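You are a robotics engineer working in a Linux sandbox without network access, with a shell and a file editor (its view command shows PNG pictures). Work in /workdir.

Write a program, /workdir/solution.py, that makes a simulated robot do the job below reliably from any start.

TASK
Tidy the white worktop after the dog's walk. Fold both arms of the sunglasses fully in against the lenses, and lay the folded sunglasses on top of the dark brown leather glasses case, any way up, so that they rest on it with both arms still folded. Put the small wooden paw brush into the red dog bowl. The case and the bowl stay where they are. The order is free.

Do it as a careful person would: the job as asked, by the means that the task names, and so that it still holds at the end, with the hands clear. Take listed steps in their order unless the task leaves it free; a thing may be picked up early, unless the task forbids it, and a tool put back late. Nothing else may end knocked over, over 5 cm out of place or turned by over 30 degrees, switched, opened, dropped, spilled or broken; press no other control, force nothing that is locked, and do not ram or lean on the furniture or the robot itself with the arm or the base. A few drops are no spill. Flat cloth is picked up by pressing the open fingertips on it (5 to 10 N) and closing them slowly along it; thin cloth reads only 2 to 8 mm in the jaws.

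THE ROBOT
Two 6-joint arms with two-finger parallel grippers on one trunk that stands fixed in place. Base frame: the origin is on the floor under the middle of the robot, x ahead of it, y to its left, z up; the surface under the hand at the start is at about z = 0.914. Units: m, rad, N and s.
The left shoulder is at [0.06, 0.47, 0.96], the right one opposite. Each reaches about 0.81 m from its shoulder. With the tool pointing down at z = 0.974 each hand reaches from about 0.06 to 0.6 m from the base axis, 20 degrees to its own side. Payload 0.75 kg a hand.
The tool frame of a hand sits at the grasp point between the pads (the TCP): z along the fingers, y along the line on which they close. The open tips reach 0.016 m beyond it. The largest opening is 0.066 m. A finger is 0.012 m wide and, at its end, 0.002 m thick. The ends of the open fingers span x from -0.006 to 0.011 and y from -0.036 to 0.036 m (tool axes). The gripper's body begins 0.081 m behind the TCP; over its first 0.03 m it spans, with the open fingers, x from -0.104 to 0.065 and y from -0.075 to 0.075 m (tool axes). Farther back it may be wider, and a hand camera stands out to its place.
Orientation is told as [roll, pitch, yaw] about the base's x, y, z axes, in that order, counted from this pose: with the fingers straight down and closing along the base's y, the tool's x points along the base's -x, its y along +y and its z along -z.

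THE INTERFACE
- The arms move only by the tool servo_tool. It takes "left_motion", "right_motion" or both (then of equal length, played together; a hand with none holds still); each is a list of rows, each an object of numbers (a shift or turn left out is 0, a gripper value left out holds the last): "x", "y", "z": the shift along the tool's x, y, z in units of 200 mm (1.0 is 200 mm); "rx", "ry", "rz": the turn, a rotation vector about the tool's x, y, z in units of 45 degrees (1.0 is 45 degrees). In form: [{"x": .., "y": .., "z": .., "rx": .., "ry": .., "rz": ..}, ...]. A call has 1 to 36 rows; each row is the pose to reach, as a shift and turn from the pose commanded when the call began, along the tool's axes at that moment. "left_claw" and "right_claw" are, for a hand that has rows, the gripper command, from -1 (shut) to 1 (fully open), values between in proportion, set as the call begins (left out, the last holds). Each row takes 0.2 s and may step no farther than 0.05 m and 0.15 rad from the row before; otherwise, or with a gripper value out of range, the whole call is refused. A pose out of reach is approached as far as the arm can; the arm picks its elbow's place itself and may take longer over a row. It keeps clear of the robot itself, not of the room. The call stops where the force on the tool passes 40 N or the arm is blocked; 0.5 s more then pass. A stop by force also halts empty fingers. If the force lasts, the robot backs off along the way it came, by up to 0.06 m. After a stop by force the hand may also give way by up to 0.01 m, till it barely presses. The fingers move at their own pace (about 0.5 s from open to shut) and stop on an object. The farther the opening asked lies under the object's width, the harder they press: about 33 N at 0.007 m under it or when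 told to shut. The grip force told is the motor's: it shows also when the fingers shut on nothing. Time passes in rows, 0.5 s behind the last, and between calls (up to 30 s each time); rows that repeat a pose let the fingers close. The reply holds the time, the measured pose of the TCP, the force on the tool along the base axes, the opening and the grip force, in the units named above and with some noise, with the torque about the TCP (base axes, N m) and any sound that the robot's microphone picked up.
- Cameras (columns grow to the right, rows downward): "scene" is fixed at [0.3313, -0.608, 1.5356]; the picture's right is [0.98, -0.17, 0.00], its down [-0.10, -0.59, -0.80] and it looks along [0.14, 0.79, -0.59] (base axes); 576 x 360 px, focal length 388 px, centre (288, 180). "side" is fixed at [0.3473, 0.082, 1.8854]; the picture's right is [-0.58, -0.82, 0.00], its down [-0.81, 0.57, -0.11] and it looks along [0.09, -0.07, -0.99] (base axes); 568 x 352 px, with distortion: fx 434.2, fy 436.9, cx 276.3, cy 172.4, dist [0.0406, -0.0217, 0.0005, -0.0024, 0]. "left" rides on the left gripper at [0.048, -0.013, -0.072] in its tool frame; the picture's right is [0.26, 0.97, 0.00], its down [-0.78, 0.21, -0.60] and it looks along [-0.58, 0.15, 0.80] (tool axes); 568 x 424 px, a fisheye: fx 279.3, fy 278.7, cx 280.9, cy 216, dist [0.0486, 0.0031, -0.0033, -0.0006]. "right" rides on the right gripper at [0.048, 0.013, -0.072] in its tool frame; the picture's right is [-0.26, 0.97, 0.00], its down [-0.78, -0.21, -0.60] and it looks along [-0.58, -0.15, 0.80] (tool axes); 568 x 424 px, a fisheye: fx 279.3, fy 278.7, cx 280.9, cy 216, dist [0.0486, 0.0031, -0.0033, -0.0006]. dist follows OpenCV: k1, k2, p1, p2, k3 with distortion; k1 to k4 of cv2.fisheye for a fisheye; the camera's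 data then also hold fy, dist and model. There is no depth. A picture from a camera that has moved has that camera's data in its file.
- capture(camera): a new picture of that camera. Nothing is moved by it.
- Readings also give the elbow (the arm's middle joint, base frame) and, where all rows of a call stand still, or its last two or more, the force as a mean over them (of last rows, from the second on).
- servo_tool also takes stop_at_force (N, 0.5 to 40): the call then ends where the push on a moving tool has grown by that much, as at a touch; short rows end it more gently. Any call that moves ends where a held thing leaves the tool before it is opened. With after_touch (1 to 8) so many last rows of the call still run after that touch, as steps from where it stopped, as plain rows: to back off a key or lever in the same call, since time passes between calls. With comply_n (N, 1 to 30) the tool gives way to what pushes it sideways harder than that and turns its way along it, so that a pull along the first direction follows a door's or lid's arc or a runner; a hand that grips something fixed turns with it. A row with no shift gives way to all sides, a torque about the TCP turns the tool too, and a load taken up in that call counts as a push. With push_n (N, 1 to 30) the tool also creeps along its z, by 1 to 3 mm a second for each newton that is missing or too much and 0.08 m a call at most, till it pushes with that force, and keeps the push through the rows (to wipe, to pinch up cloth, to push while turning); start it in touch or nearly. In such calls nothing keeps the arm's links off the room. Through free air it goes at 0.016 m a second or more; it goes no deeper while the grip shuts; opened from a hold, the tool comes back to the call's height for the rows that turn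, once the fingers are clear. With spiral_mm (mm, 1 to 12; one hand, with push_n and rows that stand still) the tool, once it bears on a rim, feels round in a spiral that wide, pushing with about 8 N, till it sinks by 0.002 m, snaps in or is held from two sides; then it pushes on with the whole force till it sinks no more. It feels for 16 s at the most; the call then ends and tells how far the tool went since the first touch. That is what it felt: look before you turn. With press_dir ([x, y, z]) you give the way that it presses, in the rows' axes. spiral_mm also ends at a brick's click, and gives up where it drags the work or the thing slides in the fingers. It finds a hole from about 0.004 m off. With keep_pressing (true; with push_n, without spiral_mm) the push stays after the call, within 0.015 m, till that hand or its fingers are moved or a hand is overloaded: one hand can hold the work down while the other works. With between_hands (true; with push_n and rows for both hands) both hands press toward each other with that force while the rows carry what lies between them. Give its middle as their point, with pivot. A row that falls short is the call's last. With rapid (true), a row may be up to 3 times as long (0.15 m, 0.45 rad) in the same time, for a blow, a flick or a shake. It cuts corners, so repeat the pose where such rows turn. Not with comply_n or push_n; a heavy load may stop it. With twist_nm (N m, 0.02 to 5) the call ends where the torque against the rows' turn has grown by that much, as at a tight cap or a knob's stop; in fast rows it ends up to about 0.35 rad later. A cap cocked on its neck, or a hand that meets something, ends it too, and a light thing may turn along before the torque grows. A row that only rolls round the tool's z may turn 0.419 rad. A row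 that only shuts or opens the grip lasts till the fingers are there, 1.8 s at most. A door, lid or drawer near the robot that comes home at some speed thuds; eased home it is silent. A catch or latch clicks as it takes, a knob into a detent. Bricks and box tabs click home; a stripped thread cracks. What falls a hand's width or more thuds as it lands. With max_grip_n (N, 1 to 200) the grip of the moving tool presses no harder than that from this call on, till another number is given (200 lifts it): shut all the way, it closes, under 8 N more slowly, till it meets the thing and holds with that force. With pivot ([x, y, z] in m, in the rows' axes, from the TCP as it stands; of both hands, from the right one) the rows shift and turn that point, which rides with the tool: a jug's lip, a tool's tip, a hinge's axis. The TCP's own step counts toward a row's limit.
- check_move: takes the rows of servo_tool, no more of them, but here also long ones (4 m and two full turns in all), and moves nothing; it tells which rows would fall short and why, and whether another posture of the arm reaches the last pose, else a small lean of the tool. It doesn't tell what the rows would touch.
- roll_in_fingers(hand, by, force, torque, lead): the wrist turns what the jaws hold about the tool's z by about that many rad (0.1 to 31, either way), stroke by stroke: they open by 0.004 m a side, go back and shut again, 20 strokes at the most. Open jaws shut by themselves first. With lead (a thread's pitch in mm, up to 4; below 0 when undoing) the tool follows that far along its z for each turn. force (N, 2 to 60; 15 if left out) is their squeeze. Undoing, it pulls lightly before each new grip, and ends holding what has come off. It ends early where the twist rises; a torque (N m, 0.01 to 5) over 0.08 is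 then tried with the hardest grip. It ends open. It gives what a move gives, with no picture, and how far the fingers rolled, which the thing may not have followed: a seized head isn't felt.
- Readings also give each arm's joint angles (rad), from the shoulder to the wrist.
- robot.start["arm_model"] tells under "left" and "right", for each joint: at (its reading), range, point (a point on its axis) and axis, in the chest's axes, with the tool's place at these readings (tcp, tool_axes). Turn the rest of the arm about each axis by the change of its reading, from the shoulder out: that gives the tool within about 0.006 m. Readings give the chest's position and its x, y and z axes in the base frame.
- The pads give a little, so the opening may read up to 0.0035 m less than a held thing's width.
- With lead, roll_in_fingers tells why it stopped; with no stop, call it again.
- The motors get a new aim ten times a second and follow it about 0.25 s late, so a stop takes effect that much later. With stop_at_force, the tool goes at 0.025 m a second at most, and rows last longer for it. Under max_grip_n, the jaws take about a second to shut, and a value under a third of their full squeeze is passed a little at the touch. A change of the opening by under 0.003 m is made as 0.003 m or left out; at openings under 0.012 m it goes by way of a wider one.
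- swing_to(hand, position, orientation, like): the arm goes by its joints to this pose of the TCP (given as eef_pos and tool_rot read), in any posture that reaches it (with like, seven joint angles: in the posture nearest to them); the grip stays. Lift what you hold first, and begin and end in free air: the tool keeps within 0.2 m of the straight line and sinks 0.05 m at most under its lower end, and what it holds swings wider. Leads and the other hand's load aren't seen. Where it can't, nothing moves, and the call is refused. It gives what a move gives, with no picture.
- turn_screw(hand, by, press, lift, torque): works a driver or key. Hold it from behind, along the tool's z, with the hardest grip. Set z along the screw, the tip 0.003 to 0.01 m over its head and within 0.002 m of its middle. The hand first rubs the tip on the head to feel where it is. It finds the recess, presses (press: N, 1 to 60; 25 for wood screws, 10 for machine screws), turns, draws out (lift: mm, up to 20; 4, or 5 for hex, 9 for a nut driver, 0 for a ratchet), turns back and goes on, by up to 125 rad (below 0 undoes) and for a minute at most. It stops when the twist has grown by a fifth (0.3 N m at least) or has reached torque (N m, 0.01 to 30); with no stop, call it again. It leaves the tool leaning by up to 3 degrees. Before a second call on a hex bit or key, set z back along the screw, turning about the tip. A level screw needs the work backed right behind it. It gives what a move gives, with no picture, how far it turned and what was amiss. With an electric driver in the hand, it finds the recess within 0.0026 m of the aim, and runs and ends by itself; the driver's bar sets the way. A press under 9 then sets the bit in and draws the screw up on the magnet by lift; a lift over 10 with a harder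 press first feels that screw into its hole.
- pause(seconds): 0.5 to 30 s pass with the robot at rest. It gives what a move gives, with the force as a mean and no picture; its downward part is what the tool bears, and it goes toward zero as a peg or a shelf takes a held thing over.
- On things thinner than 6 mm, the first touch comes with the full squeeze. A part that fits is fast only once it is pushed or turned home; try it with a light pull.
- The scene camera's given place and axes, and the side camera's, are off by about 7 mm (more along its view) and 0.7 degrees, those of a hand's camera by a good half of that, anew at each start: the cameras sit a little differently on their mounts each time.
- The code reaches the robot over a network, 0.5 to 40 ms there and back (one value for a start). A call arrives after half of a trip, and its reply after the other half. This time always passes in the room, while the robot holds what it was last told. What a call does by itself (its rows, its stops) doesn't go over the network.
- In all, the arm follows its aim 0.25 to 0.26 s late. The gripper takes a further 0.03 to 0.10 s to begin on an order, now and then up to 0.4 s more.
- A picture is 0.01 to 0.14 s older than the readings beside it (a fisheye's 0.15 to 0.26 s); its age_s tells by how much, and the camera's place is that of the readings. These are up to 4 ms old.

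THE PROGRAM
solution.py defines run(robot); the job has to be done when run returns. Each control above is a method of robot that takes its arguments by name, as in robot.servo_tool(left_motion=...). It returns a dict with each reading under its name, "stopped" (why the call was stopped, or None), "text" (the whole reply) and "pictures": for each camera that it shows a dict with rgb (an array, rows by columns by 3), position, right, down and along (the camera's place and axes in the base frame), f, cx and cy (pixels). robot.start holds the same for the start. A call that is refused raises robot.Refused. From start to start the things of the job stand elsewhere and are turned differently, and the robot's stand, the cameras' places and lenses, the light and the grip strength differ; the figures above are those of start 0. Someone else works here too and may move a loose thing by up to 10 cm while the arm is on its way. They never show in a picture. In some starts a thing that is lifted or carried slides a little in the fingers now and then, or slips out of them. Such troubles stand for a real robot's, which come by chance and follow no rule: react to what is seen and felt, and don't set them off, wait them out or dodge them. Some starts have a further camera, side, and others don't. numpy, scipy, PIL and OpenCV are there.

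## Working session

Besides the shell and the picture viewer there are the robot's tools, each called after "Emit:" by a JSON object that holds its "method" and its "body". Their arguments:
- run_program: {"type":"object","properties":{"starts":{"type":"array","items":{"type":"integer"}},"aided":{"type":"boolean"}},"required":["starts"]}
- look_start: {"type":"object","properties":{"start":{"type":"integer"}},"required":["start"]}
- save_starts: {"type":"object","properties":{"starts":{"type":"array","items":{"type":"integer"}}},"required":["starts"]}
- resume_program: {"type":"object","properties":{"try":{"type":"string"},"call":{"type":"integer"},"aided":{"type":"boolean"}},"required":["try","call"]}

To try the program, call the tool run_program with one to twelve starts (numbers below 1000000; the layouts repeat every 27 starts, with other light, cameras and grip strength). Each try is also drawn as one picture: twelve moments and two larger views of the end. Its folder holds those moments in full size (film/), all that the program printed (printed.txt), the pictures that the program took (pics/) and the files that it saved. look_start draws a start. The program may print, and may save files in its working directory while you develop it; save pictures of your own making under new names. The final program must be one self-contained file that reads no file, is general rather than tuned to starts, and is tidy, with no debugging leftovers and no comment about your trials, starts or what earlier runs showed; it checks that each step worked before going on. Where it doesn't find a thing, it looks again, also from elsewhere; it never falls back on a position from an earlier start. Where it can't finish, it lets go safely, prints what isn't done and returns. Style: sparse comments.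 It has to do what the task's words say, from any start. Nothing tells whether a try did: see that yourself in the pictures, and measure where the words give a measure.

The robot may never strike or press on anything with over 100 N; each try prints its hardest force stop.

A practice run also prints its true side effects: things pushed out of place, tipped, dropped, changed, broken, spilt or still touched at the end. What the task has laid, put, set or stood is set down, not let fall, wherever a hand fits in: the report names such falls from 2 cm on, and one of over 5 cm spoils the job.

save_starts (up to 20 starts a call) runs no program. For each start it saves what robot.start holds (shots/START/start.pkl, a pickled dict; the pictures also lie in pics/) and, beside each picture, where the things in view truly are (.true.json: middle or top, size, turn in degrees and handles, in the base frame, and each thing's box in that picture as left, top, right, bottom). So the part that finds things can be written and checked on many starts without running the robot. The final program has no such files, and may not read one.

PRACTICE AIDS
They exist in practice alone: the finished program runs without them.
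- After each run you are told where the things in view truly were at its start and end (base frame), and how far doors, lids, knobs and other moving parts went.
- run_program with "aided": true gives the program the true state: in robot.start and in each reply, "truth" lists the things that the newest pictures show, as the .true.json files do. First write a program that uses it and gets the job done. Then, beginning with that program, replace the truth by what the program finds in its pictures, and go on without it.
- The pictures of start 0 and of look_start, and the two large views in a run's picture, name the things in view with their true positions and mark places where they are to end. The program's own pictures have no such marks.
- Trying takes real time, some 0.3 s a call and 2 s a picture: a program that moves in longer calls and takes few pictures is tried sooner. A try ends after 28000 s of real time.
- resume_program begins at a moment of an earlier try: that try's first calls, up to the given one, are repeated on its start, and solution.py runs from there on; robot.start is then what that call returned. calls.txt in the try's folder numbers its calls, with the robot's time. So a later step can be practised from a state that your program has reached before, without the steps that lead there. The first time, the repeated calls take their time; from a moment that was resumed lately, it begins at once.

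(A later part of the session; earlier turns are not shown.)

```bash
cd /workdir && cat src/5_world.py src/6_hands.py
```

```text
FLAT = np.array([0.05, 0.05, 0.0007, 0.01, 0.01, 0.5])
ASKEW = np.array([0.05, 0.05, 0.025, 0.5, 0.5, 0.5])
HANDLED = np.array([0.003, 0.003, 0.002, 0.04, 0.04, 0.05])
GATE = 30.0


class World:
    """A Kalman filter over the things' poses and the errors of the arms and cameras, and a map of the clutter."""

    def __init__(self, robot):
        self.robot = robot
        self.arms = [Arm(robot, name) for name in ("right", "left")]
        self.cameras = [FixedCamera(name, data) for name, data in robot.start["pictures"].items()
                        if name not in ("right", "left")]
        self.things = self.bowl, self.glasses, self.case, self.brush = Bowl(), Glasses(), Case(), Brush()
        parts = [*self.arms, *self.cameras, *self.things]
        spreads = [getattr(part, "spread", FLAT) for part in parts]
        ends = np.cumsum([len(spread) for spread in spreads])
        self.span = {part: slice(end - len(spread), end) for part, spread, end in zip(parts, spreads, ends)}
        self.covariance = np.diag(np.concatenate(spreads) ** 2)
        self.clutter = Clutter()

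    def without_memory_of(self, thing, spread):
        covariance, span = self.covariance.copy(), self.span[thing]
        covariance[span] = covariance[:, span] = 0
        covariance[span, span] = np.diag(np.square(spread))
        return covariance

    def suppose(self, thing, pose, spread):
        thing.pose, self.covariance = pose, self.without_memory_of(thing, spread)

    def loosen(self, part, spread):
        self.covariance[self.span[part], self.span[part]] += np.diag(np.square(spread))

    def slopes(self, eye, thing, point):
        slopes = np.zeros((6, len(self.covariance)))
        slopes[:, self.span[thing]], slopes[:, self.span[eye]] = np.eye(6), -eye.motions(point)
        return slopes

    def absorb(self, eye, thing, fit, expected, covariance):
        """Takes the fit in, unless it is at odds with what was expected."""
        slopes, surprise = self.slopes(eye, thing, fit.p), expected.step_to(fit)
        weight = np.linalg.inv(slopes @ covariance @ slopes.T + fit.noise)
        if surprise @ weight @ surprise > GATE:
            return False
        gain = covariance @ slopes.T @ weight
        thing.pose, thing.sighting = Pose(expected.p, expected.R, fit.folds), fit
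        thing.missed = thing.lost = False
        self.covariance = covariance - gain @ slopes @ covariance
        self.covariance = (self.covariance + self.covariance.T) / 2
        for part, span in self.span.items():
            part.nudge(gain[span] @ surprise)
        return True

    def observe(self, eye, picture, thing, wanted):
        """Follows the thing where it was, or else looks for it all over the picture."""
        known, turned = thing.pose, []
        if known is not None:
            walled_in = thing is self.brush and not self.bowl.lost and self.bowl.bears(thing)
            if unit(picture.p - known.p)[2] < (0.8 if walled_in else 0.4) and not wanted:
                return False
            slopes = self.slopes(eye, thing, known.p)
            doubt = np.sqrt(np.diag(slopes @ self.covariance @ slopes.T))
            fit = thing.fit(picture, known, 0.004 + 2.5 * doubt[:3].max(), max(0.05, doubt[3:5].max()))
            if fit.seen < 0.4 and not (wanted or thing.missed):
                return False
            turned = [other for other in thing.turned_fits(picture, fit) if other.score > fit.score + 0.15]
            if not turned and fit.good and (wanted or fit.seen > 0.4) and self.absorb(eye, thing, fit, known, self.covariance):
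                return True
            if not turned and wanted and doubt[:3].max() < 0.005 and thing.plausible(fit) and apart(fit, known) < 0.008:
                thing.sighting, thing.missed = fit, False
                return True
            thing.missed = True
        found = [fit for fit in ranked(turned + thing.search(picture)) if fit.seen > 0.6 and self.could_lie(thing, fit)]
        for spread, fit in itertools.product((FLAT, ASKEW) if wanted else (FLAT,), found):
            if fit.score > found[0].score - 0.2 and self.absorb(
                    eye, thing, fit, thing.at_rest(fit), self.without_memory_of(thing, spread)):
                return True
        return False

    def could_lie(self, thing, pose):
        in_case = thing is not self.case and not self.case.lost and self.case.distance(pose.outer(thing.hull.mean(0))) < -0.005
        return not in_case and (thing.lost or np.linalg.norm(pose.p - thing.pose.p) < 0.15)

    @staticmethod
    def observe_load(arm, picture):
        """Finds how the load sits in the fingers, in which it may have slid or swung."""
        thing = arm.load
        for swing in (0, 0.25, -0.25, 0.5, -0.5):
            fit = thing.fit(picture, arm.tool @ Pose(np.zeros(3), about(1, swing)) @ arm.held, 0.01, 0.15)
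            if fit.good or fit.support > 0.5 and apart(fit, thing.pose) < 0.005:
                break
        else:
            return False
        surprise = thing.pose.step_to(fit)
        for spread in (HANDLED, ASKEW):
            pull = np.linalg.solve(np.diag(spread ** 2) + fit.noise, surprise)
            if surprise @ pull < GATE / 3:
                break
        thing.pose, thing.sighting = Pose(thing.pose.p, thing.pose.R, fit.folds).moved(spread ** 2 * pull), fit
        arm.held = arm.tool.inverted() @ thing.pose
        return True

    def take_picture(self, eye):
        picture = Picture(self.robot.capture(camera=eye.name)["pictures"][eye.name])
        if eye in self.arms:
            self.loosen(eye, eye.drift)
            eye.calibrate_mount(copy.deepcopy(picture))
        eye.place(picture)
        for arm in self.arms:
            arm.hide_in(picture, arm is eye)
        return picture

    def look(self, eye, wanted=None):
        """Takes a picture and returns the things that it bears out."""
        self.picture, seen, loads = self.take_picture(eye), [], [arm.load for arm in self.arms]
        for arm in self.arms:
            if arm.load:
                arm.load.pose = arm.tool @ arm.held
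                if arm is eye and self.observe_load(arm, self.picture):
                    seen.append(arm.load)
                self.picture.hide(arm.load.pose.outer(arm.load.cloud))
        for thing in self.things:
            if thing not in loads and self.observe(eye, self.picture, thing, thing is wanted):
                seen.append(thing)
                eye.place(self.picture)
        return seen

    def distance(self, points, ignoring=()):
        return np.min([self.clutter.distance(points)] + [
            thing.distance(points) for thing in self.things if thing.pose is not None and thing not in ignoring], 0)

    def clearance(self, arm, q, width, ignoring=()):
        centres, radii = arm.balls(q, width)
        over_table = centres[..., 2] - TABLE + np.where(radii < 0.01, 0.01, 0)
        return (np.minimum(self.distance(centres, ignoring), over_table) - radii).min(-1)

    def load_clearance(self, arm, q):
        if not arm.load:
            return np.ones(len(q))
        p, R, _ = forward(q)
        points = arm.held.outer(arm.load.hull) @ R.swapaxes(1, 2) + (p + arm.shoulder)[:, None]
        return np.minimum(self.distance(points, [arm.load]), points[..., 2] - TABLE + 0.01).min(1)

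    def awkwardness(self, arm, poses, width, ignoring=(), room=0.012):
        cost = arm.strain(poses.p, poses.R)
        possible = np.isfinite(cost)
        clearance = self.clearance(arm, arm.joints_for(poses.p[possible], poses.R[possible]), width, ignoring)
        cost[possible] += crowding(clearance, room)
        return cost


class Clutter:
    """Where the worktop is bare and where other things stand: coloured ones count as low, large tan ones as tall."""

    def __init__(self, pictures=(), things=()):
        self.bare = np.zeros(GRID.shape[:2], bool)
        for picture in pictures:
            (light, shown), (colour, _) = (picture.from_above(cue, 0.0) for cue in ("light", "colour"))
            self.bare |= shown & (light > 0.5) & (colour < 0.12)
            for thing in things:
                picture.hide(thing.pose.outer(thing.cloud))
        self.low, self.tall = self.gaps(pictures, "colour", 0.015, 2), self.gaps(pictures, "tan", 0.045, 9)

    @staticmethod
    def gaps(pictures, cue, height, blur):
        """How far each cell lies from the nearest patch of that cue."""
        marked = np.zeros(GRID.shape[:2])
        for picture in pictures:
            value, shown = picture.from_above(cue, height)
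            marked[shown & (value > 0.21)] = 1
        free = cv2.GaussianBlur(marked, (0, 0), blur) < 0.38
        return np.minimum(cv2.distanceTransform(np.uint8(free), cv2.DIST_L2, 5) * CELL, 1)

    @staticmethod
    def cells(points):
        cells = np.clip(np.round((points[..., :2] - GRID[0, 0]) / CELL), 0, np.subtract(GRID.shape[:2], 1))
        return tuple(np.moveaxis(cells.astype(int), -1, 0))

    def distance(self, points):
        cells, height = self.cells(points), points[..., 2] - TABLE
        return np.minimum(np.maximum(self.low[cells] + 0.007, height - 0.027),
                          np.maximum(self.tall[cells] - 0.03, height - 0.25))


def backed_off(pose, gap):
    return pose.shifted(-gap * pose.R[..., 2])


def cheapest(options):
    cost, *choice = min(options, key=lambda option: option[0], default=[np.inf])
    if not np.isfinite(cost):
        raise Setback("no hand can get there")
    return choice


class Hands:
    """Moving about, looking, picking up and setting down."""

    def __init__(self, robot):
        self.world = World(robot)
        self.arms = self.world.arms
        self.taken_from = None

    def travel(self, arm, goal):
        """Takes the arm to the joint position by the lowest way that is clear."""
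        for other in self.arms:
            if other is not arm and goal is not arm.home:
                self.park(other)
        ends = np.array([arm.q, goal])
        p, R, _ = forward(ends)
        routes = []
        for lift, back, stages in itertools.product((0, 0.015, 0.03, 0.045, 0.06, 0.08, 0.11, 0.15, 0.2), (0, 1), (2, 7)):
            way = unit(UP - 3 * back * R[..., 2])
            rise = np.maximum(p[:, 2].min() + lift - p[:, 2], 0)
            route = inverse(np.linspace(*(p + way * (rise / way[:, 2])[:, None]), stages),
                            turn(np.linspace(0, turn_of(R[1] @ R[0].T), stages)) @ R[0], 0.28).clip(JOINT_LOW, JOINT_HIGH + 0.05)
            path = np.vstack([ends[0], subdivide([ends[0], *route, goal], 0.012, 0.06)])
            clearance = np.c_[self.world.clearance(arm, path, arm.width, [arm.load]), self.world.load_clearance(arm, path)]
            lack = max((np.minimum(clearance[[0, -1]].min(0) - 0.003, 0.022) - clearance).max(), 0)
            cost = 20 * lack + forward(path)[0][:, 2].max() + 0.001 * len(path)
            routes.append((cost if lack < 0.02 else np.inf, [route[0], *route, route[-1], goal]))
        arm.follow(*cheapest(routes), 0.015 if arm.load else 0.03)

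    def go_to(self, arm, pose):
        self.travel(arm, arm.joints_for(pose.p, pose.R))

    def park(self, arm):
        if not arm.parked:
            self.travel(arm, arm.home)

    def views(self, arms, point, distance, thing=None):
        """Has a hand camera look at the point from one place after another, and yields the things seen."""
        heading, lean, farther = combinations(np.arange(-1.8, 1.9, 0.2), np.arange(0.0, 0.85, 0.1), (0, 0.03, 0.06, 0.1))
        R = about(2, heading) @ about(1, -lean) @ DOWN_TOOL
        poses = Pose(point - (distance + farther)[:, None] * R[..., 2], R)
        eyes = (poses @ arms[0].mount).p
        cost = 2 * (lean - 0.3) ** 2 + 8 * farther + (thing.view_costs(eyes) if thing else 0)
        for _ in range(3):
            costs = [cost + self.world.awkwardness(arm, poses, OPENING, [arm.load], 0.04)
                     + crowding(self.world.load_clearance(arm, arm.joints_for(poses.p, poses.R)) - 0.02, 0.02) for arm in arms]
            arm, best = cheapest((each.min() + 0.5 * arm.parked, arm, each.argmin()) for arm, each in zip(arms, costs))
            cost += 10 * ramp(np.linalg.norm(eyes - eyes[best], axis=1), 0.12, 0)
            self.go_to(arm, poses[best])
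            if arm.width < 0.064 and not arm.load:
                arm.grip(OPENING)
            yield self.world.look(arm, thing)

    def inspect(self, thing, arms):
        """Gets a close view of the thing, and of the sunglasses' arms as well."""
        for _ in range(3):
            before, unread = thing.pose, np.ones(len(thing.pose.folds), bool)
            for seen in self.views(arms, before.p, thing.viewing_distance, thing):
                if thing not in seen:
                    for camera in self.world.cameras:
                        self.world.look(camera, thing)
                if np.linalg.norm(thing.pose.p - before.p) > 0.04:
                    break
                if thing in seen:
                    unread &= thing.sighting.arms_seen[:len(unread)] < 0.6
                    if not unread.any():
                        return
            else:
                break
        if thing.missed:
            thing.lost = True
            raise Setback(f"no clear view of the {thing.name}")

    def confirm(self, arm, thing):
        before = thing.pose
        if thing not in self.world.look(arm, thing):
            raise Setback(f"lost sight of the {thing.name}")
        if apart(before, thing.pose) > 0.01:
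            raise Setback(f"the {thing.name} moved")

    def survey(self):
        """Looks with the fixed cameras, and with the hands from above the worktop while a thing is lost."""
        world, pictures = self.world, []
        for arm in self.arms:
            self.park(arm)
        for camera in world.cameras:
            world.look(camera)
            pictures.append(world.picture)
        for x, y in ((0.45, -0.08), (0.45, -0.3), (0.45, 0.1), (0.35, 0.25), (0.55, 0.2)):
            if any(thing.lost for thing in world.things):
                with contextlib.suppress(Setback):
                    next(self.views([self.arms[y > 0]], np.array([x, y, TABLE]), 0.24))
        world.clutter = Clutter(pictures, [thing for thing in world.things if thing.pose is not None])

    @staticmethod
    def check_hold(arm):
        if not arm.load.held_widths[0] < arm.width < arm.load.held_widths[1]:
            raise Setback(f"no proper hold of the {arm.load.name}")

    def pick(self, arm, thing, grasp):
        thing.failed_grasps.append(grasp)
        if arm.width < 0.064:
            arm.grip(OPENING)
        self.go_to(arm, backed_off(thing.pose @ grasp, 0.06))
        self.confirm(arm, thing)
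        arm.line(backed_off(thing.pose @ grasp, thing.approach), 0.006)
        self.confirm(arm, thing)
        for _ in range(3):
            arm.line(backed_off(thing.pose @ grasp, thing.approach - 0.012), 0.005)
            arm.settle()
            arm.line(thing.pose @ grasp, 0.004)
            arm.sink_to((thing.pose @ grasp).p[2])
            self.confirm(arm, thing)
            if arm.tool.p[2] < (thing.pose @ grasp).p[2] + 0.002:
                break
        arm.grip(0.0)
        self.taken_from, arm.load = arm.tool, thing
        arm.held = thing.squared(thing.pose.inverted() @ arm.tool).inverted()
        arm.held.folds = thing.pose.folds
        self.check_hold(arm)
        thing.failed_grasps.clear()
        arm.line(arm.tool.shifted(0.018 * UP), 0.005)
        self.world.look(arm)
        self.check_hold(arm)

    def placing_costs(self, arm, thing, places, grasps):
        """For each of the grasps, what speaks against each of the places."""
        ignoring = [thing, self.world.case] if thing is self.world.glasses else [thing]
        return self.world.awkwardness(arm, places[0] @ grasps[:, None], thing.release, ignoring) + places[1]

    def put(self, arm, places, base=None):
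        """Sets the load down in the best of the places, looking at it and at its base on the way."""
        world, thing = self.world, arm.load

        def target(inertia, worst=np.inf):
            (poses, costs), now = places(), arm.tool @ arm.held
            costs = self.placing_costs(arm, thing, (poses, costs), arm.held.inverted()[None])[0].clip(max=worst)
            way = np.linalg.norm(np.c_[30 * (poses.p - now.p)[:, :2], turn_of(poses.R @ now.R.T)], axis=1)
            return poses[cheapest(zip(costs + inertia * way, itertools.count()))[0]] @ arm.held.inverted()

        for _ in range(4):
            goal = target(0.1)
            self.go_to(arm, goal.shifted((base.hover if base else 0.02) * UP))
            self.check_hold(arm)
            if not any(base in world.look(eye, base) + [None] for eye in (arm, *world.cameras)):
                self.inspect(base, [arm])
                self.go_to(arm, goal.shifted(base.hover * UP))
            if apart(goal, target(3, 3)) < 0.012:
                break
        else:
            raise Setback(f"the place for the {thing.name} keeps changing")
        arm.line(target(3, 3).shifted(0.01 * UP), 0.006)
        arm.settle(2)
        world.look(arm)
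        self.check_hold(arm)
        goal = target(9, 1)
        arm.line(goal.shifted(0.001 * UP), 0.004)
        arm.sink_to(goal.p[2] + 0.003)
        self.let_go(arm)

    def let_go(self, arm):
        thing, arm.load = arm.load, None
        self.world.suppose(thing, arm.tool @ arm.held, 3 * HANDLED)
        arm.grip(thing.release)
        arm.line(backed_off(arm.aimed, 0.035), 0.005)

    def free_spots(self, thing):
        """Poses nearby in which the thing would lie free on the bare worktop, and what speaks against each."""
        world, lying = self.world, thing.at_rest(thing.pose)
        x, y, yaw = combinations(np.linspace(-0.2, 0.06, 14), np.linspace(-0.2, 0.2, 21), np.linspace(-1.2, 1.2, 7))
        spots = Pose(lying.p + np.c_[x, y, 0 * x], about(2, yaw) @ lying.R)
        points = spots.p[:, None] + thing.hull @ spots.R.swapaxes(1, 2)
        bare = world.clutter.bare[world.clutter.cells(points)] | (np.linalg.norm(points - lying.p, axis=-1) < 0.09)
        cost = crowding(world.distance(points, [thing]).min(1) - 0.006, 0.015) + 3 * np.hypot(x, y)
        free = np.isfinite(cost) & (bare.mean(1) > 0.8)
        return spots[free], cost[free]

    def recover(self):
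        """Puts back what is held and draws the hands back from the things."""
        world = self.world
        for arm in self.arms:
            thing = arm.load
            if thing:
                arm.grip(0.0)
                if arm.width < 0.001:
                    arm.load, thing.missed = None, True
                    world.suppose(thing, thing.at_rest(arm.tool @ arm.held), FLAT)
                else:
                    if apart(arm.tool, self.taken_from) > 0.025:
                        self.go_to(arm, self.taken_from.shifted(0.02 * UP))
                    arm.line(self.taken_from, 0.004)
                    self.let_go(arm)
            if world.clearance(arm, arm.q, arm.width) < 0.008:
                arm.line(backed_off(arm.tool, 0.035), 0.005)
```

```bash
cd /workdir && cat src/3_things.py
```

```text
class Pose:
    """Where a thing lies, how far its hinges are turned, and how well a picture bears that out."""

    def __init__(self, p, R, folds=()):
        self.p, self.R, self.folds = np.array(p, float), np.array(R, float), np.array(folds, float)
        self.seen = self.support = self.contrast = 0.0
        self.arms_seen, self.noise = np.zeros(2), None

    def outer(self, points):
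        return np.asarray(points) @ self.R.T + self.p

    def inner(self, points):
        return (points - self.p) @ self.R

    def __matmul__(self, other):
        return Pose(self.p + apply(self.R, other.p), self.R @ other.R, other.folds)

    def __getitem__(self, index):
        return Pose(self.p[index], self.R[index], self.folds)

    def inverted(self):
        back = self.R.swapaxes(-1, -2)
        return Pose(-apply(back, self.p), back)

    def moved(self, step):
        return Pose(self.p + step[:3], turn(step[3:]) @ self.R, self.folds)

    def shifted(self, shift):
        return Pose(self.p + shift, self.R, self.folds)

    def step_to(self, other):
        return np.r_[other.p - self.p, turn_of(other.R @ self.R.T)]

    @property
    def yaw(self):
        return np.arctan2(self.R[1, 0], self.R[0, 0])

    @property
    def good(self):
        return self.seen > 0.2 and self.support > 0.9 - 0.25 * self.seen and self.contrast > 0.55

    @property
    def score(self):
        return (self.support + self.contrast) * min(1.0, 0.4 + self.seen)


def apart(one, other):
    return np.linalg.norm(one.step_to(other) * [1, 1, 1, 0.07, 0.07, 0.07])


def ranked(poses):
    return sorted((pose for pose in poses if pose.good), key=lambda pose: -pose.score)


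class Thing:
    """A convex thing of one colour that is found by its outline."""

    name = cue = cloud = low = high = None
    level, size, roughness, yaw_noise = 0.3, 0.08, 0.0007, 0.005
    viewing_distance = 0.1
    rests, likenesses = ((np.eye(3), 0.0),), ()
    yaws = np.radians(np.arange(0, 180, 15))

    def __init__(self):
        self.pose = self.sighting = None
        self.missed = self.lost = True
        self.failed_grasps = []
        self.hull = np.array(list(itertools.product(*np.linspace(self.low, self.high, 4).T)))

    def nudge(self, step):
        if self.pose is not None:
            self.pose = self.pose.moved(step)

    def nearest_rest(self, pose):
        return max(self.rests, key=lambda rest: rest[0][2] @ pose.R[2])

    def at_rest(self, pose):
        """The nearest pose in which the thing lies flat on the worktop."""
        rest, height = self.nearest_rest(pose)
        return Pose(np.r_[pose.p[:2], TABLE + height], about(2, Pose(pose.p, pose.R @ rest.T).yaw) @ rest, pose.folds)

    def distance(self, points):
        return box_distance(self.pose.inner(points), self.low, self.high)

    def footprint(self, x, y):
        return np.maximum(abs(x) - self.high[0], abs(y) - self.high[1])

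    def outline(self, eye):
        return silhouette(self.cloud, eye)

    def view_costs(self, eyes):
        return 0.0

    def plausible(self, fit):
        """Whether a fit that is too poor to go by still speaks for the thing being there."""
        return fit.seen > 0.06 and fit.contrast > 0.7

    def squared(self, grasps):
        return grasps

    def matches(self, picture, pose, reach):
        """Slopes, offsets and validity of the outline's matches in the picture."""
        points, ways = self.outline(pose.inner(picture.p))
        points = pose.outer(points)
        pixels, normals = picture.normals(points, ways @ pose.R.T)
        offset, strength = picture.seek(self.cue, pixels, normals, reach)
        shown = picture.shows(pixels)
        scale = picture.focal[0] / np.linalg.norm(points - picture.p, axis=1)
        pose.seen = shown.mean()
        if shown.any():
            pose.support = ((strength > 0.08) & (abs(offset) < 1.2 + self.roughness * scale))[shown].mean()
            aside = normals * np.maximum(0.007 * scale, 3)[:, None]
            inside, outside = (sample(picture.cues[self.cue], pixels + k * aside) > self.level for k in (-0.7, 1.3))
            pose.contrast = inside[shown].mean() - (outside & picture.shows(pixels + 1.3 * aside))[shown].mean()
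        slopes = picture.slopes(points, normals, rigid_motions(points - pose.p))
        return np.pad(slopes, ((0, 0), (0, len(pose.folds)))), offset, strength > 0.1

    def fit(self, picture, guess, slack=0.015, tilt=0.05):
        pose = Pose(guess.p, guess.R, guess.folds)
        prior = np.r_[0.03, 0.03, 0.003 + 0.15 * tilt, tilt, tilt, 0.3, np.full(len(pose.folds), 0.1)] ** -2.0
        first = np.clip(slack * picture.focal[0] / np.linalg.norm(pose.p - picture.p), 3, 30)
        for reach in np.r_[np.geomspace(first, 3, 6), 3, 3].round():
            slopes, offset, valid = self.matches(picture, pose, reach)
            if valid.sum() < 6:
                pose.support = 0.0
                return pose
            weighted = slopes * (valid / (1 + (2.5 * offset / reach) ** 2) ** 2)[:, None]
            normal = weighted.T @ slopes
            gone = np.r_[pose.p - guess.p, turn_of(pose.R @ guess.R.T), pose.folds - guess.folds]
            stiff = prior * (reach / 3) ** 2
            step = np.linalg.solve(normal + np.diag(stiff), weighted.T @ offset - stiff * gone)
            pose.p, pose.R, pose.folds = pose.p + step[:3], turn(step[3:6]) @ pose.R, pose.folds + step[6:]
        hinges = np.linalg.inv(normal[6:, 6:] + np.diag(prior[6:]))
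        information = normal[:6, :6] - normal[:6, 6:] @ hinges @ normal[6:, :6]
        sight = np.r_[pose.p - picture.p, 0, 0, 0]
        pixel = np.linalg.norm(sight) / picture.focal[0]
        pose.noise = (np.linalg.inv(information + 0.1 * np.diag(prior[:6]))
                      + np.outer(sight, sight) * (0.005 + 0.5 * pixel / self.size) ** 2
                      + np.diag(np.r_[np.full(3, 0.6 * self.roughness + 0.4 * pixel), 0.015, 0.015, self.yaw_noise] ** 2))
        return pose

    def turned_fits(self, picture, fit):
        """Fits of the thing the other ways round in which it looks much the same."""
        guesses = (fit @ likeness for likeness in self.likenesses if fit.good)
        return [self.fit(picture, Pose(guess.p, guess.R, fit.folds), 0.005, 0.1) for guess in guesses]

    def guesses(self, middle, yaw):
        for rest, height in self.rests:
            R = about(2, yaw) @ rest
            aside = R @ (np.add(self.low, self.high) / 2)
            yield Pose(np.r_[middle - aside[:2], TABLE + height], R)

    def search(self, picture):
        """Fits at the places where the view from above looks most like the thing, the best first."""
        cue, shown = picture.from_above(self.cue, self.cloud[:, 2].mean())
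        layers = np.dstack([shown & (cue > self.level), shown]).astype(np.float32)
        n = int((np.hypot(*self.high[:2]) + 0.02) / CELL)
        x, y = np.mgrid[-n:n + 1, -n:n + 1] * CELL
        scores = []
        for yaw in self.yaws:
            gap = self.footprint(x * np.cos(yaw) + y * np.sin(yaw), y * np.cos(yaw) - x * np.sin(yaw))
            inside, ring = (cv2.filter2D(layers, -1, np.float32(m / m.sum()), borderType=cv2.BORDER_CONSTANT)
                            for m in (gap < -0.002, (gap > 0.005) & (gap < 0.02)))
            scores.append(inside[..., 0] / (0.8 * inside[..., 1] + 0.2) - ring[..., 0] / (ring[..., 1] + 0.01))
        best, which = np.max(scores, 0), np.argmax(scores, 0)
        found = []
        for _ in range(3):
            cell = np.unravel_index(best.argmax(), best.shape)
            if best[cell] < 0.35:
                break
            found += [self.fit(picture, guess) for guess in self.guesses(GRID[cell], self.yaws[which[cell]])]
            best[np.linalg.norm(GRID - GRID[cell], axis=-1) < 0.04] = 0
        return ranked(found)


LEANS = np.arange(-0.15, 0.95, 0.15)
ROUND = np.linspace(0, 2 * np.pi, 24, endpoint=False)


def lean_cost(lean):
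    return (lean / 0.9) ** 4 + 0.3 * lean ** 2


def kept_above(poses, level):
    """The tool poses, raised where a corner of an open fingertip would be under the level."""
    corners = TIP + combinations((-0.005, 0.005), (-OPENING / 2, OPENING / 2), (0,)).T
    lowest = poses.p[:, 2] + (poses.R[:, 2] @ corners.T).min(1)
    return poses.shifted(np.outer(np.maximum(level - lowest, 0), UP))


class Case(Thing):
    name, cue, level = "glasses case", "brown", 0.35
    low, high = (-0.08, -0.038, 0.0), (0.08, 0.038, 0.033)
    top, hover = np.array([-0.008, 0.0, 0.032]), 0.02
    rests = ((np.eye(3), 0.0), (about(2, np.pi), 0.0))
    likenesses = (Pose(np.zeros(3), about(2, np.pi)),)
    cloud = np.array([[x, width * np.cos(a), 16.5 + height * np.sign(np.sin(a)) * (1 - abs(np.cos(a)) ** 4.2)]
                      for x, width, height in ((-78.8, 36.5, 13.8), (-45, 37.8, 16.1), (-10, 38, 15.5), (25, 37.2, 13.4),
                                               (55, 35, 9.7), (73, 30.6, 5.3), (81.7, 21.9, 0.5))
                      for a in ROUND]) / 1000

    def bears(self, thing):
        lying = self.pose.inverted() @ thing.pose
        return (abs(lying.outer(thing.middle) - self.top - 0.01 * UP) < [0.035, 0.02, 0.02]).all() and abs(lying.R[2, 2]) > 0.85


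class Brush(Thing):
    name, cue, size = "paw brush", "tan", 0.04
    low, high = (-0.0475, -0.018, 0.0), (0.0475, 0.018, 0.034)
    middle, release, held_widths = np.array([0.0, 0.0, 0.023]), 0.052, (0.012, 0.05)
    approach = 0.037
    rests = ((np.eye(3), 0.0), (about(0, np.pi), 0.034), (about(0, np.pi / 2), 0.018), (about(0, -np.pi / 2), 0.018))
    cloud = np.array([[34.4 * np.sign(np.cos(a)) + radius * np.cos(a), 5.3 * np.sign(np.sin(a)) + radius * np.sin(a), z]
                      for z, radius in ((13.7, 8), (15.1, 11.2), (18.3, 12.6), (30.8, 12.6), (32.9, 11.7), (33.8, 9.6))
                      for a in ROUND + np.pi / 24]) / 1000

    def grasps(self, pose):
        """Tool poses that take the block across its length, and what speaks against each."""
        flip, lean, roll, skew, shift = combinations(
            (0, np.pi), LEANS, np.linspace(-0.42, 0.42, 7), np.linspace(-0.54, 0.54, 7), np.linspace(-0.026, 0.026, 5))
        R = pose.R @ self.nearest_rest(pose)[0].T @ about(2, flip + skew) @ about(0, roll) @ about(1, -lean) @ DOWN_TOOL
        p = pose.outer(self.middle + np.outer(shift, [1, 0, 0])) + apply(R, 0.009 * UP - TIP)
        cost = lean_cost(lean) + (roll / 0.3) ** 2 + (skew / 0.35) ** 2 + (shift / 0.035) ** 2
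        return kept_above(Pose(p, R), TABLE + 0.006), cost

    def squared(self, grasps):
        """The grasps as they are once the jaws have turned the block flat against their pads."""
        closing = grasps.R[..., 1]
        face = np.sign(closing) * (abs(closing) == abs(closing[..., 1:]).max(-1, keepdims=True))
        angle = np.arccos((closing * face).sum(-1, keepdims=True).clip(-1, 1))
        return Pose(np.where(face, self.middle, grasps.p), turn(angle * unit(np.cross(closing, face))) @ grasps.R)


class Bowl(Thing):
    name, cue, roughness, yaw_noise = "dog bowl", "red", 0.002, 10.0
    low, high = (-0.095, -0.095, 0.0), (0.095, 0.095, 0.056)
    floor, hover, viewing_distance = 0.01, 0.064, 0.16
    yaws = (0.0,)
    cloud = np.array([[radius * np.cos(a), radius * np.sin(a), z] for radius, z in ((91.5, 8.1), (75.1, 54.0))
                      for a in np.r_[ROUND, ROUND + np.pi / 24]]) / 1000

    def footprint(self, x, y):
        return np.hypot(x, y) - 0.088

    def bears(self, thing):
        x, y, z = thing.pose.outer(thing.hull.mean(0)) - self.pose.p
        return np.hypot(x, y) < 0.04 and z < 0.05

    def distance(self, points):
        rel = points - self.pose.p
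        radius, z = np.hypot(rel[..., 0], rel[..., 1]), rel[..., 2]
        depth = np.clip(self.high[2] - z, 0, None)
        wall = 0.93 * (abs(radius - 0.073) - 0.003 - 0.37 * depth)
        above = z - self.high[2]
        return np.minimum(np.where(above > 0, np.hypot(np.maximum(wall, 0), above), wall),
                          np.maximum(z - self.floor, radius - 0.08))


class Glasses(Thing):
    """Axes: x from the brow to the cheek, y along the front, z the way that the open arms point."""

    name, cue, level = "sunglasses", "dark", 0.27
    low, high = (-0.029, -0.075, 0.0), (0.037, 0.075, 0.025)
    middle, release, held_widths = np.array([0.0, 0.0, 0.005]), OPENING, (0.05, 0.0615)
    approach = 0.025
    rests = ((np.eye(3), 0.0), (about(1, np.pi + 0.25), 0.019))
    likenesses = [Pose(height * UP, about(axis, np.pi)) for axis, height in enumerate((0.008, 0.008, 0.0))]
    sides = (1, -1)
    lens, radius = np.array([0.0005, 0.0395, 0.004]), 0.0281
    hinge, hinge_axis = np.array([-0.0075, 0.073, 0.010]), unit(np.array([1.0, 0.0, -0.02]))
    arm = np.array([[-7.5, 73, 10], [-1.8, 72.3, 97], [9, 68.5, 118], [33, 63.7, 139.5]]) / 1000
    bridge = np.array([[-9.8, 12, 3.4], [-13.4, 6, 2], [-13.4, -6, 2], [-9.8, -12, 3.4]]) / 1000
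    rim = radius * np.c_[np.cos(ROUND), -np.sin(ROUND), -0.036 * np.cos(ROUND)]
    cloud = np.vstack([rim + lens, rim + lens * [1, -1, 1]])
    rim_ways = np.tile(unit(np.roll(rim, -1, 0) - np.roll(rim, 1, 0)), (2, 1))
    front = np.concatenate([(cloud, rim_ways), along_segments(bridge, [evenly(2)] * 3)], 1)

    def footprint(self, x, y):
        return np.hypot(x, abs(y) - self.lens[1]) - self.radius

    def outline(self, eye):
        return self.cloud, self.rim_ways * np.sign(eye[2])

    def view_costs(self, eyes):
        """The lenses have to face the camera, and the arms have to show from the side."""
        return 40 * (ramp(abs(unit(self.pose.inner(eyes))[:, ::2]), np.array([0.55, 0.65]), 0) ** 2).sum(1)

    def plausible(self, fit):
        return fit.support + fit.contrast > 1.3

    def guesses(self, middle, yaw):
        folds = (0, 0) if self.pose is None else self.pose.folds
        return [Pose(np.r_[middle, TABLE], about(2, yaw + half), folds) for half in (0, np.pi)]

    def arm_corners(self, side, fold):
        hinge = self.hinge * [1, side, 1]
        return (self.arm * [1, side, 1] - hinge) @ turn(side * fold * self.hinge_axis).T + hinge

    def arm_wire(self, side, fold):
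        return np.array(along_segments(self.arm_corners(side, fold), [evenly(14) ** 1.3]))

    def arm_distance(self, pose, points, k):
        return polyline_distance(pose.inner(points), self.arm_corners(self.sides[k], pose.folds[k])) - 0.002

    def distance(self, points):
        front = box_distance(self.pose.inner(points), self.low, (0.029, 0.075, 0.009))
        return np.min([front] + [self.arm_distance(self.pose, points, k) for k in (0, 1)], 0)

    def grasps(self, pose):
        """Tool poses that take one lens across its rim, clear of the arms, and what speaks against each."""
        side, flip, lean, skew = combinations(self.sides, (0, np.pi), LEANS, np.radians([0, 15, 30, 45]))
        upright = about(1, np.pi * (pose.R[2, 2] < 0))
        R = pose.R @ about(2, np.pi / 2 + flip - side * skew) @ upright @ about(1, -lean) @ DOWN_TOOL
        p = pose.outer(self.lens * np.c_[side * side, side, side * side]) + apply(R, 0.005 * UP - TIP)
        poses = kept_above(Pose(p, R), TABLE + 0.0005)
        balls = finger_balls(2 * self.radius)
        centres = poses.p[:, None] + balls[:, :3] @ R.swapaxes(1, 2)
        clearance = np.min([self.arm_distance(pose, centres, k) - balls[:, 3] for k in (0, 1)], (0, 2))
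        return poses, lean_cost(lean) + skew ** 4 + 0.5 * np.sin(6 * skew) ** 2 + crowding(clearance, 0.009)

    def stop(self, k):
        """The angle at which the arm meets the lens, or the other arm if that is folded."""
        return np.radians(82 if self.pose.folds[1 - k] > max(1.3, self.pose.folds[k]) else 87)

    @property
    def open_arms(self):
        """The arms that are not folded in yet, the lower one first."""
        folds = self.pose.folds
        return [k for k in ((0, 1) if folds[0] > folds[1] - 0.1 else (1, 0)) if folds[k] < self.stop(k) - 0.075]

    def sweep(self, k, R):
        """Poses of the tool, turned by R, in which the shut fingers push the arm round its hinge to its stop."""
        side, start = self.sides[k], self.pose.folds[k] - 0.3
        angles = np.linspace(start, self.stop(k) + 0.035, 2 + int((1.5 - start) / 0.075))
        along, out = np.moveaxis((about(0, side * angles) * [1, side, 1])[..., [2, 1]], -1, 0)
        edges = along_segments(FINGER_EDGE, [evenly(60)] * 3)[0]
        edges = (np.vstack([edges, edges * [1, -1, 1]]) - TIP) @ R.T + [0.008, 0, 0]
        touching = edges[abs(edges[:, 0]) < 0.001]
        depth = out @ touching.T
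        touch = touching[depth.argmin(1)] * [0, 1, 1]
        middle = touching.mean(0) * [0, 1, 1]
        wire = self.hinge * [1, side, 1] + [0.0045, 0, 0] + 0.075 * along
        tip = wire + [0.008, 0, 0] - middle + out * (0.001 - ((touch - middle) * out).sum(1))[:, None]
        return Pose(tip - R @ TIP, np.broadcast_to(R, (len(tip), 3, 3)))

    def seek_wire(self, picture, pose, wire, reach):
        points = pose.outer(wire[0])
        pixels, normals = picture.normals(points, wire[1] @ pose.R.T)
        scale = picture.focal[0] / np.linalg.norm(points - picture.p, axis=1)
        offset, strength = picture.seek("tan", pixels, normals, reach, 0.0022 * scale)
        fitting = (strength > 0.03) / (1 + (offset / (0.6 + 0.0007 * scale)) ** 4)
        return points, normals, offset, strength > 0.04, fitting, picture.shows(pixels)

    def matches(self, picture, pose, reach):
        """From afar the dark lenses are matched, from near by the golden wire."""
        if not picture.fisheye:
            return super().matches(picture, pose, reach)
        wires = [self.front, *map(self.arm_wire, self.sides, pose.folds)]
        front, *arms = np.repeat(np.eye(3, dtype=bool), [wire.shape[1] for wire in wires], 1)
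        points, normals, offset, valid, fitting, shown = self.seek_wire(picture, pose, np.hstack(wires), reach)
        swings = [np.cross(side * pose.R @ self.hinge_axis, points - pose.outer(self.hinge * [1, side, 1])) * arm[:, None]
                  for side, arm in zip(self.sides, arms)]
        pose.support, *pose.arms_seen = (fitting[part].sum() / max(shown[part].sum(), 5) for part in (front, *arms))
        pose.seen = shown[front].mean()
        pose.contrast = 0.55 + 0.3 * fitting[front][len(self.cloud):].mean() + 0.4 * np.mean(pose.arms_seen)
        return picture.slopes(points, normals, np.vstack([rigid_motions(points - pose.p), swings])), offset, valid

    def fit(self, picture, guess, slack=0.015, tilt=0.05):
        pose = super().fit(picture, guess, slack, tilt)
        if picture.fisheye and pose.support > 0.4:
            folds = np.radians(np.arange(-1, 89))
            for k, side in enumerate(self.sides):
                wires = np.hstack([self.arm_wire(side, fold) for fold in folds])
                fitting, shown = np.reshape(self.seek_wire(picture, pose, wires, 3)[4:], (2, len(folds), -1)).sum(2)
                evidence = fitting / (shown + 3)
                pose.folds[k] = folds[evidence.argmax()] if evidence.max() > 0.4 else guess.folds[k]
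            pose = super().fit(picture, pose, 0.002, tilt)
        pose.arms_seen = np.array(pose.arms_seen) * (abs(unit(pose.inner(picture.p))[0]) > 0.3)
        pose.folds = np.where(pose.arms_seen > 0.6, pose.folds, guess.folds)
        return pose

    def search(self, picture):
        found = super().search(picture)
        if not found and picture.fisheye and self.pose is not None and np.linalg.norm(self.pose.p - picture.p) < 0.35:
            found = ranked(self.fit(picture, guess, 0.005, 0.3) for guess in self.tumbled_guesses(picture))
        return ranked(found + self.turned_fits(picture, found[0])) if found and picture.fisheye else found

    def tumbled_guesses(self, picture, n=30000):
        """Breeds poses, any way up and near the last known one, in which the frame covers golden lines."""
        gold = cv2.morphologyEx(cv2.blur(picture.cues["tan"], (3, 3)), cv2.MORPH_TOPHAT, np.ones((11, 11)))
        gold = (gold > 0.07) & (gold > 0.6 * cv2.dilate(gold, np.ones((7, 7)))) & (picture.free > 0)
        gaps = cv2.distanceTransform(np.uint8(~gold), cv2.DIST_L2, 3)
        gaps *= np.linalg.norm(self.pose.p - picture.p) / picture.focal[0]
        wire = np.vstack([self.front[0], *(arm[0, ::2] for arm in map(self.arm_wire, self.sides, self.pose.folds))])
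        rng, family = np.random.default_rng(0), np.arange(n)
        yaw, pitch, roll = rng.normal(0, [0.7, 0.25, 0.6], (n, 3)).T
        p = np.c_[rng.normal(self.pose.p[:2], 0.025, (n, 2)), TABLE + rng.uniform(0, 0.055, n)]
        R = about(2, self.pose.yaw + yaw) @ about(0, pitch) @ about(1, roll + np.pi * (family % 3 == 0))
        for blur, kept in zip(np.geomspace(0.007, 0.0015, 9), (600, 400, 300, 200, 120, 70, 40, 15, 4)):
            cover = np.float32(np.where(picture.free, 1 / (1 + (2 * gaps / blur) ** 2), 0.4))
            score = sample(cover, picture.project(p[:, None] + wire @ R.swapaxes(1, 2))).mean(1)
            order = np.argsort(0.6 * ramp(abs((unit(picture.p - p) * R[..., 2]).sum(1)), 0.7, 0) ** 2 - score)
            best = order[np.sort(np.unique(family[order], return_index=True)[1])[:kept]]
            poses, family = Pose(p[best], R[best], self.pose.folds), best.repeat(9000 // kept)
            steps = rng.normal(0, blur * np.array([1, 1, 1, 35, 35, 25]), (len(family), 6)) * rng.random((len(family), 1))
            p, R = p[family] + steps[:, :3], turn(steps[:, 3:]) @ R[family]
        return poses
```

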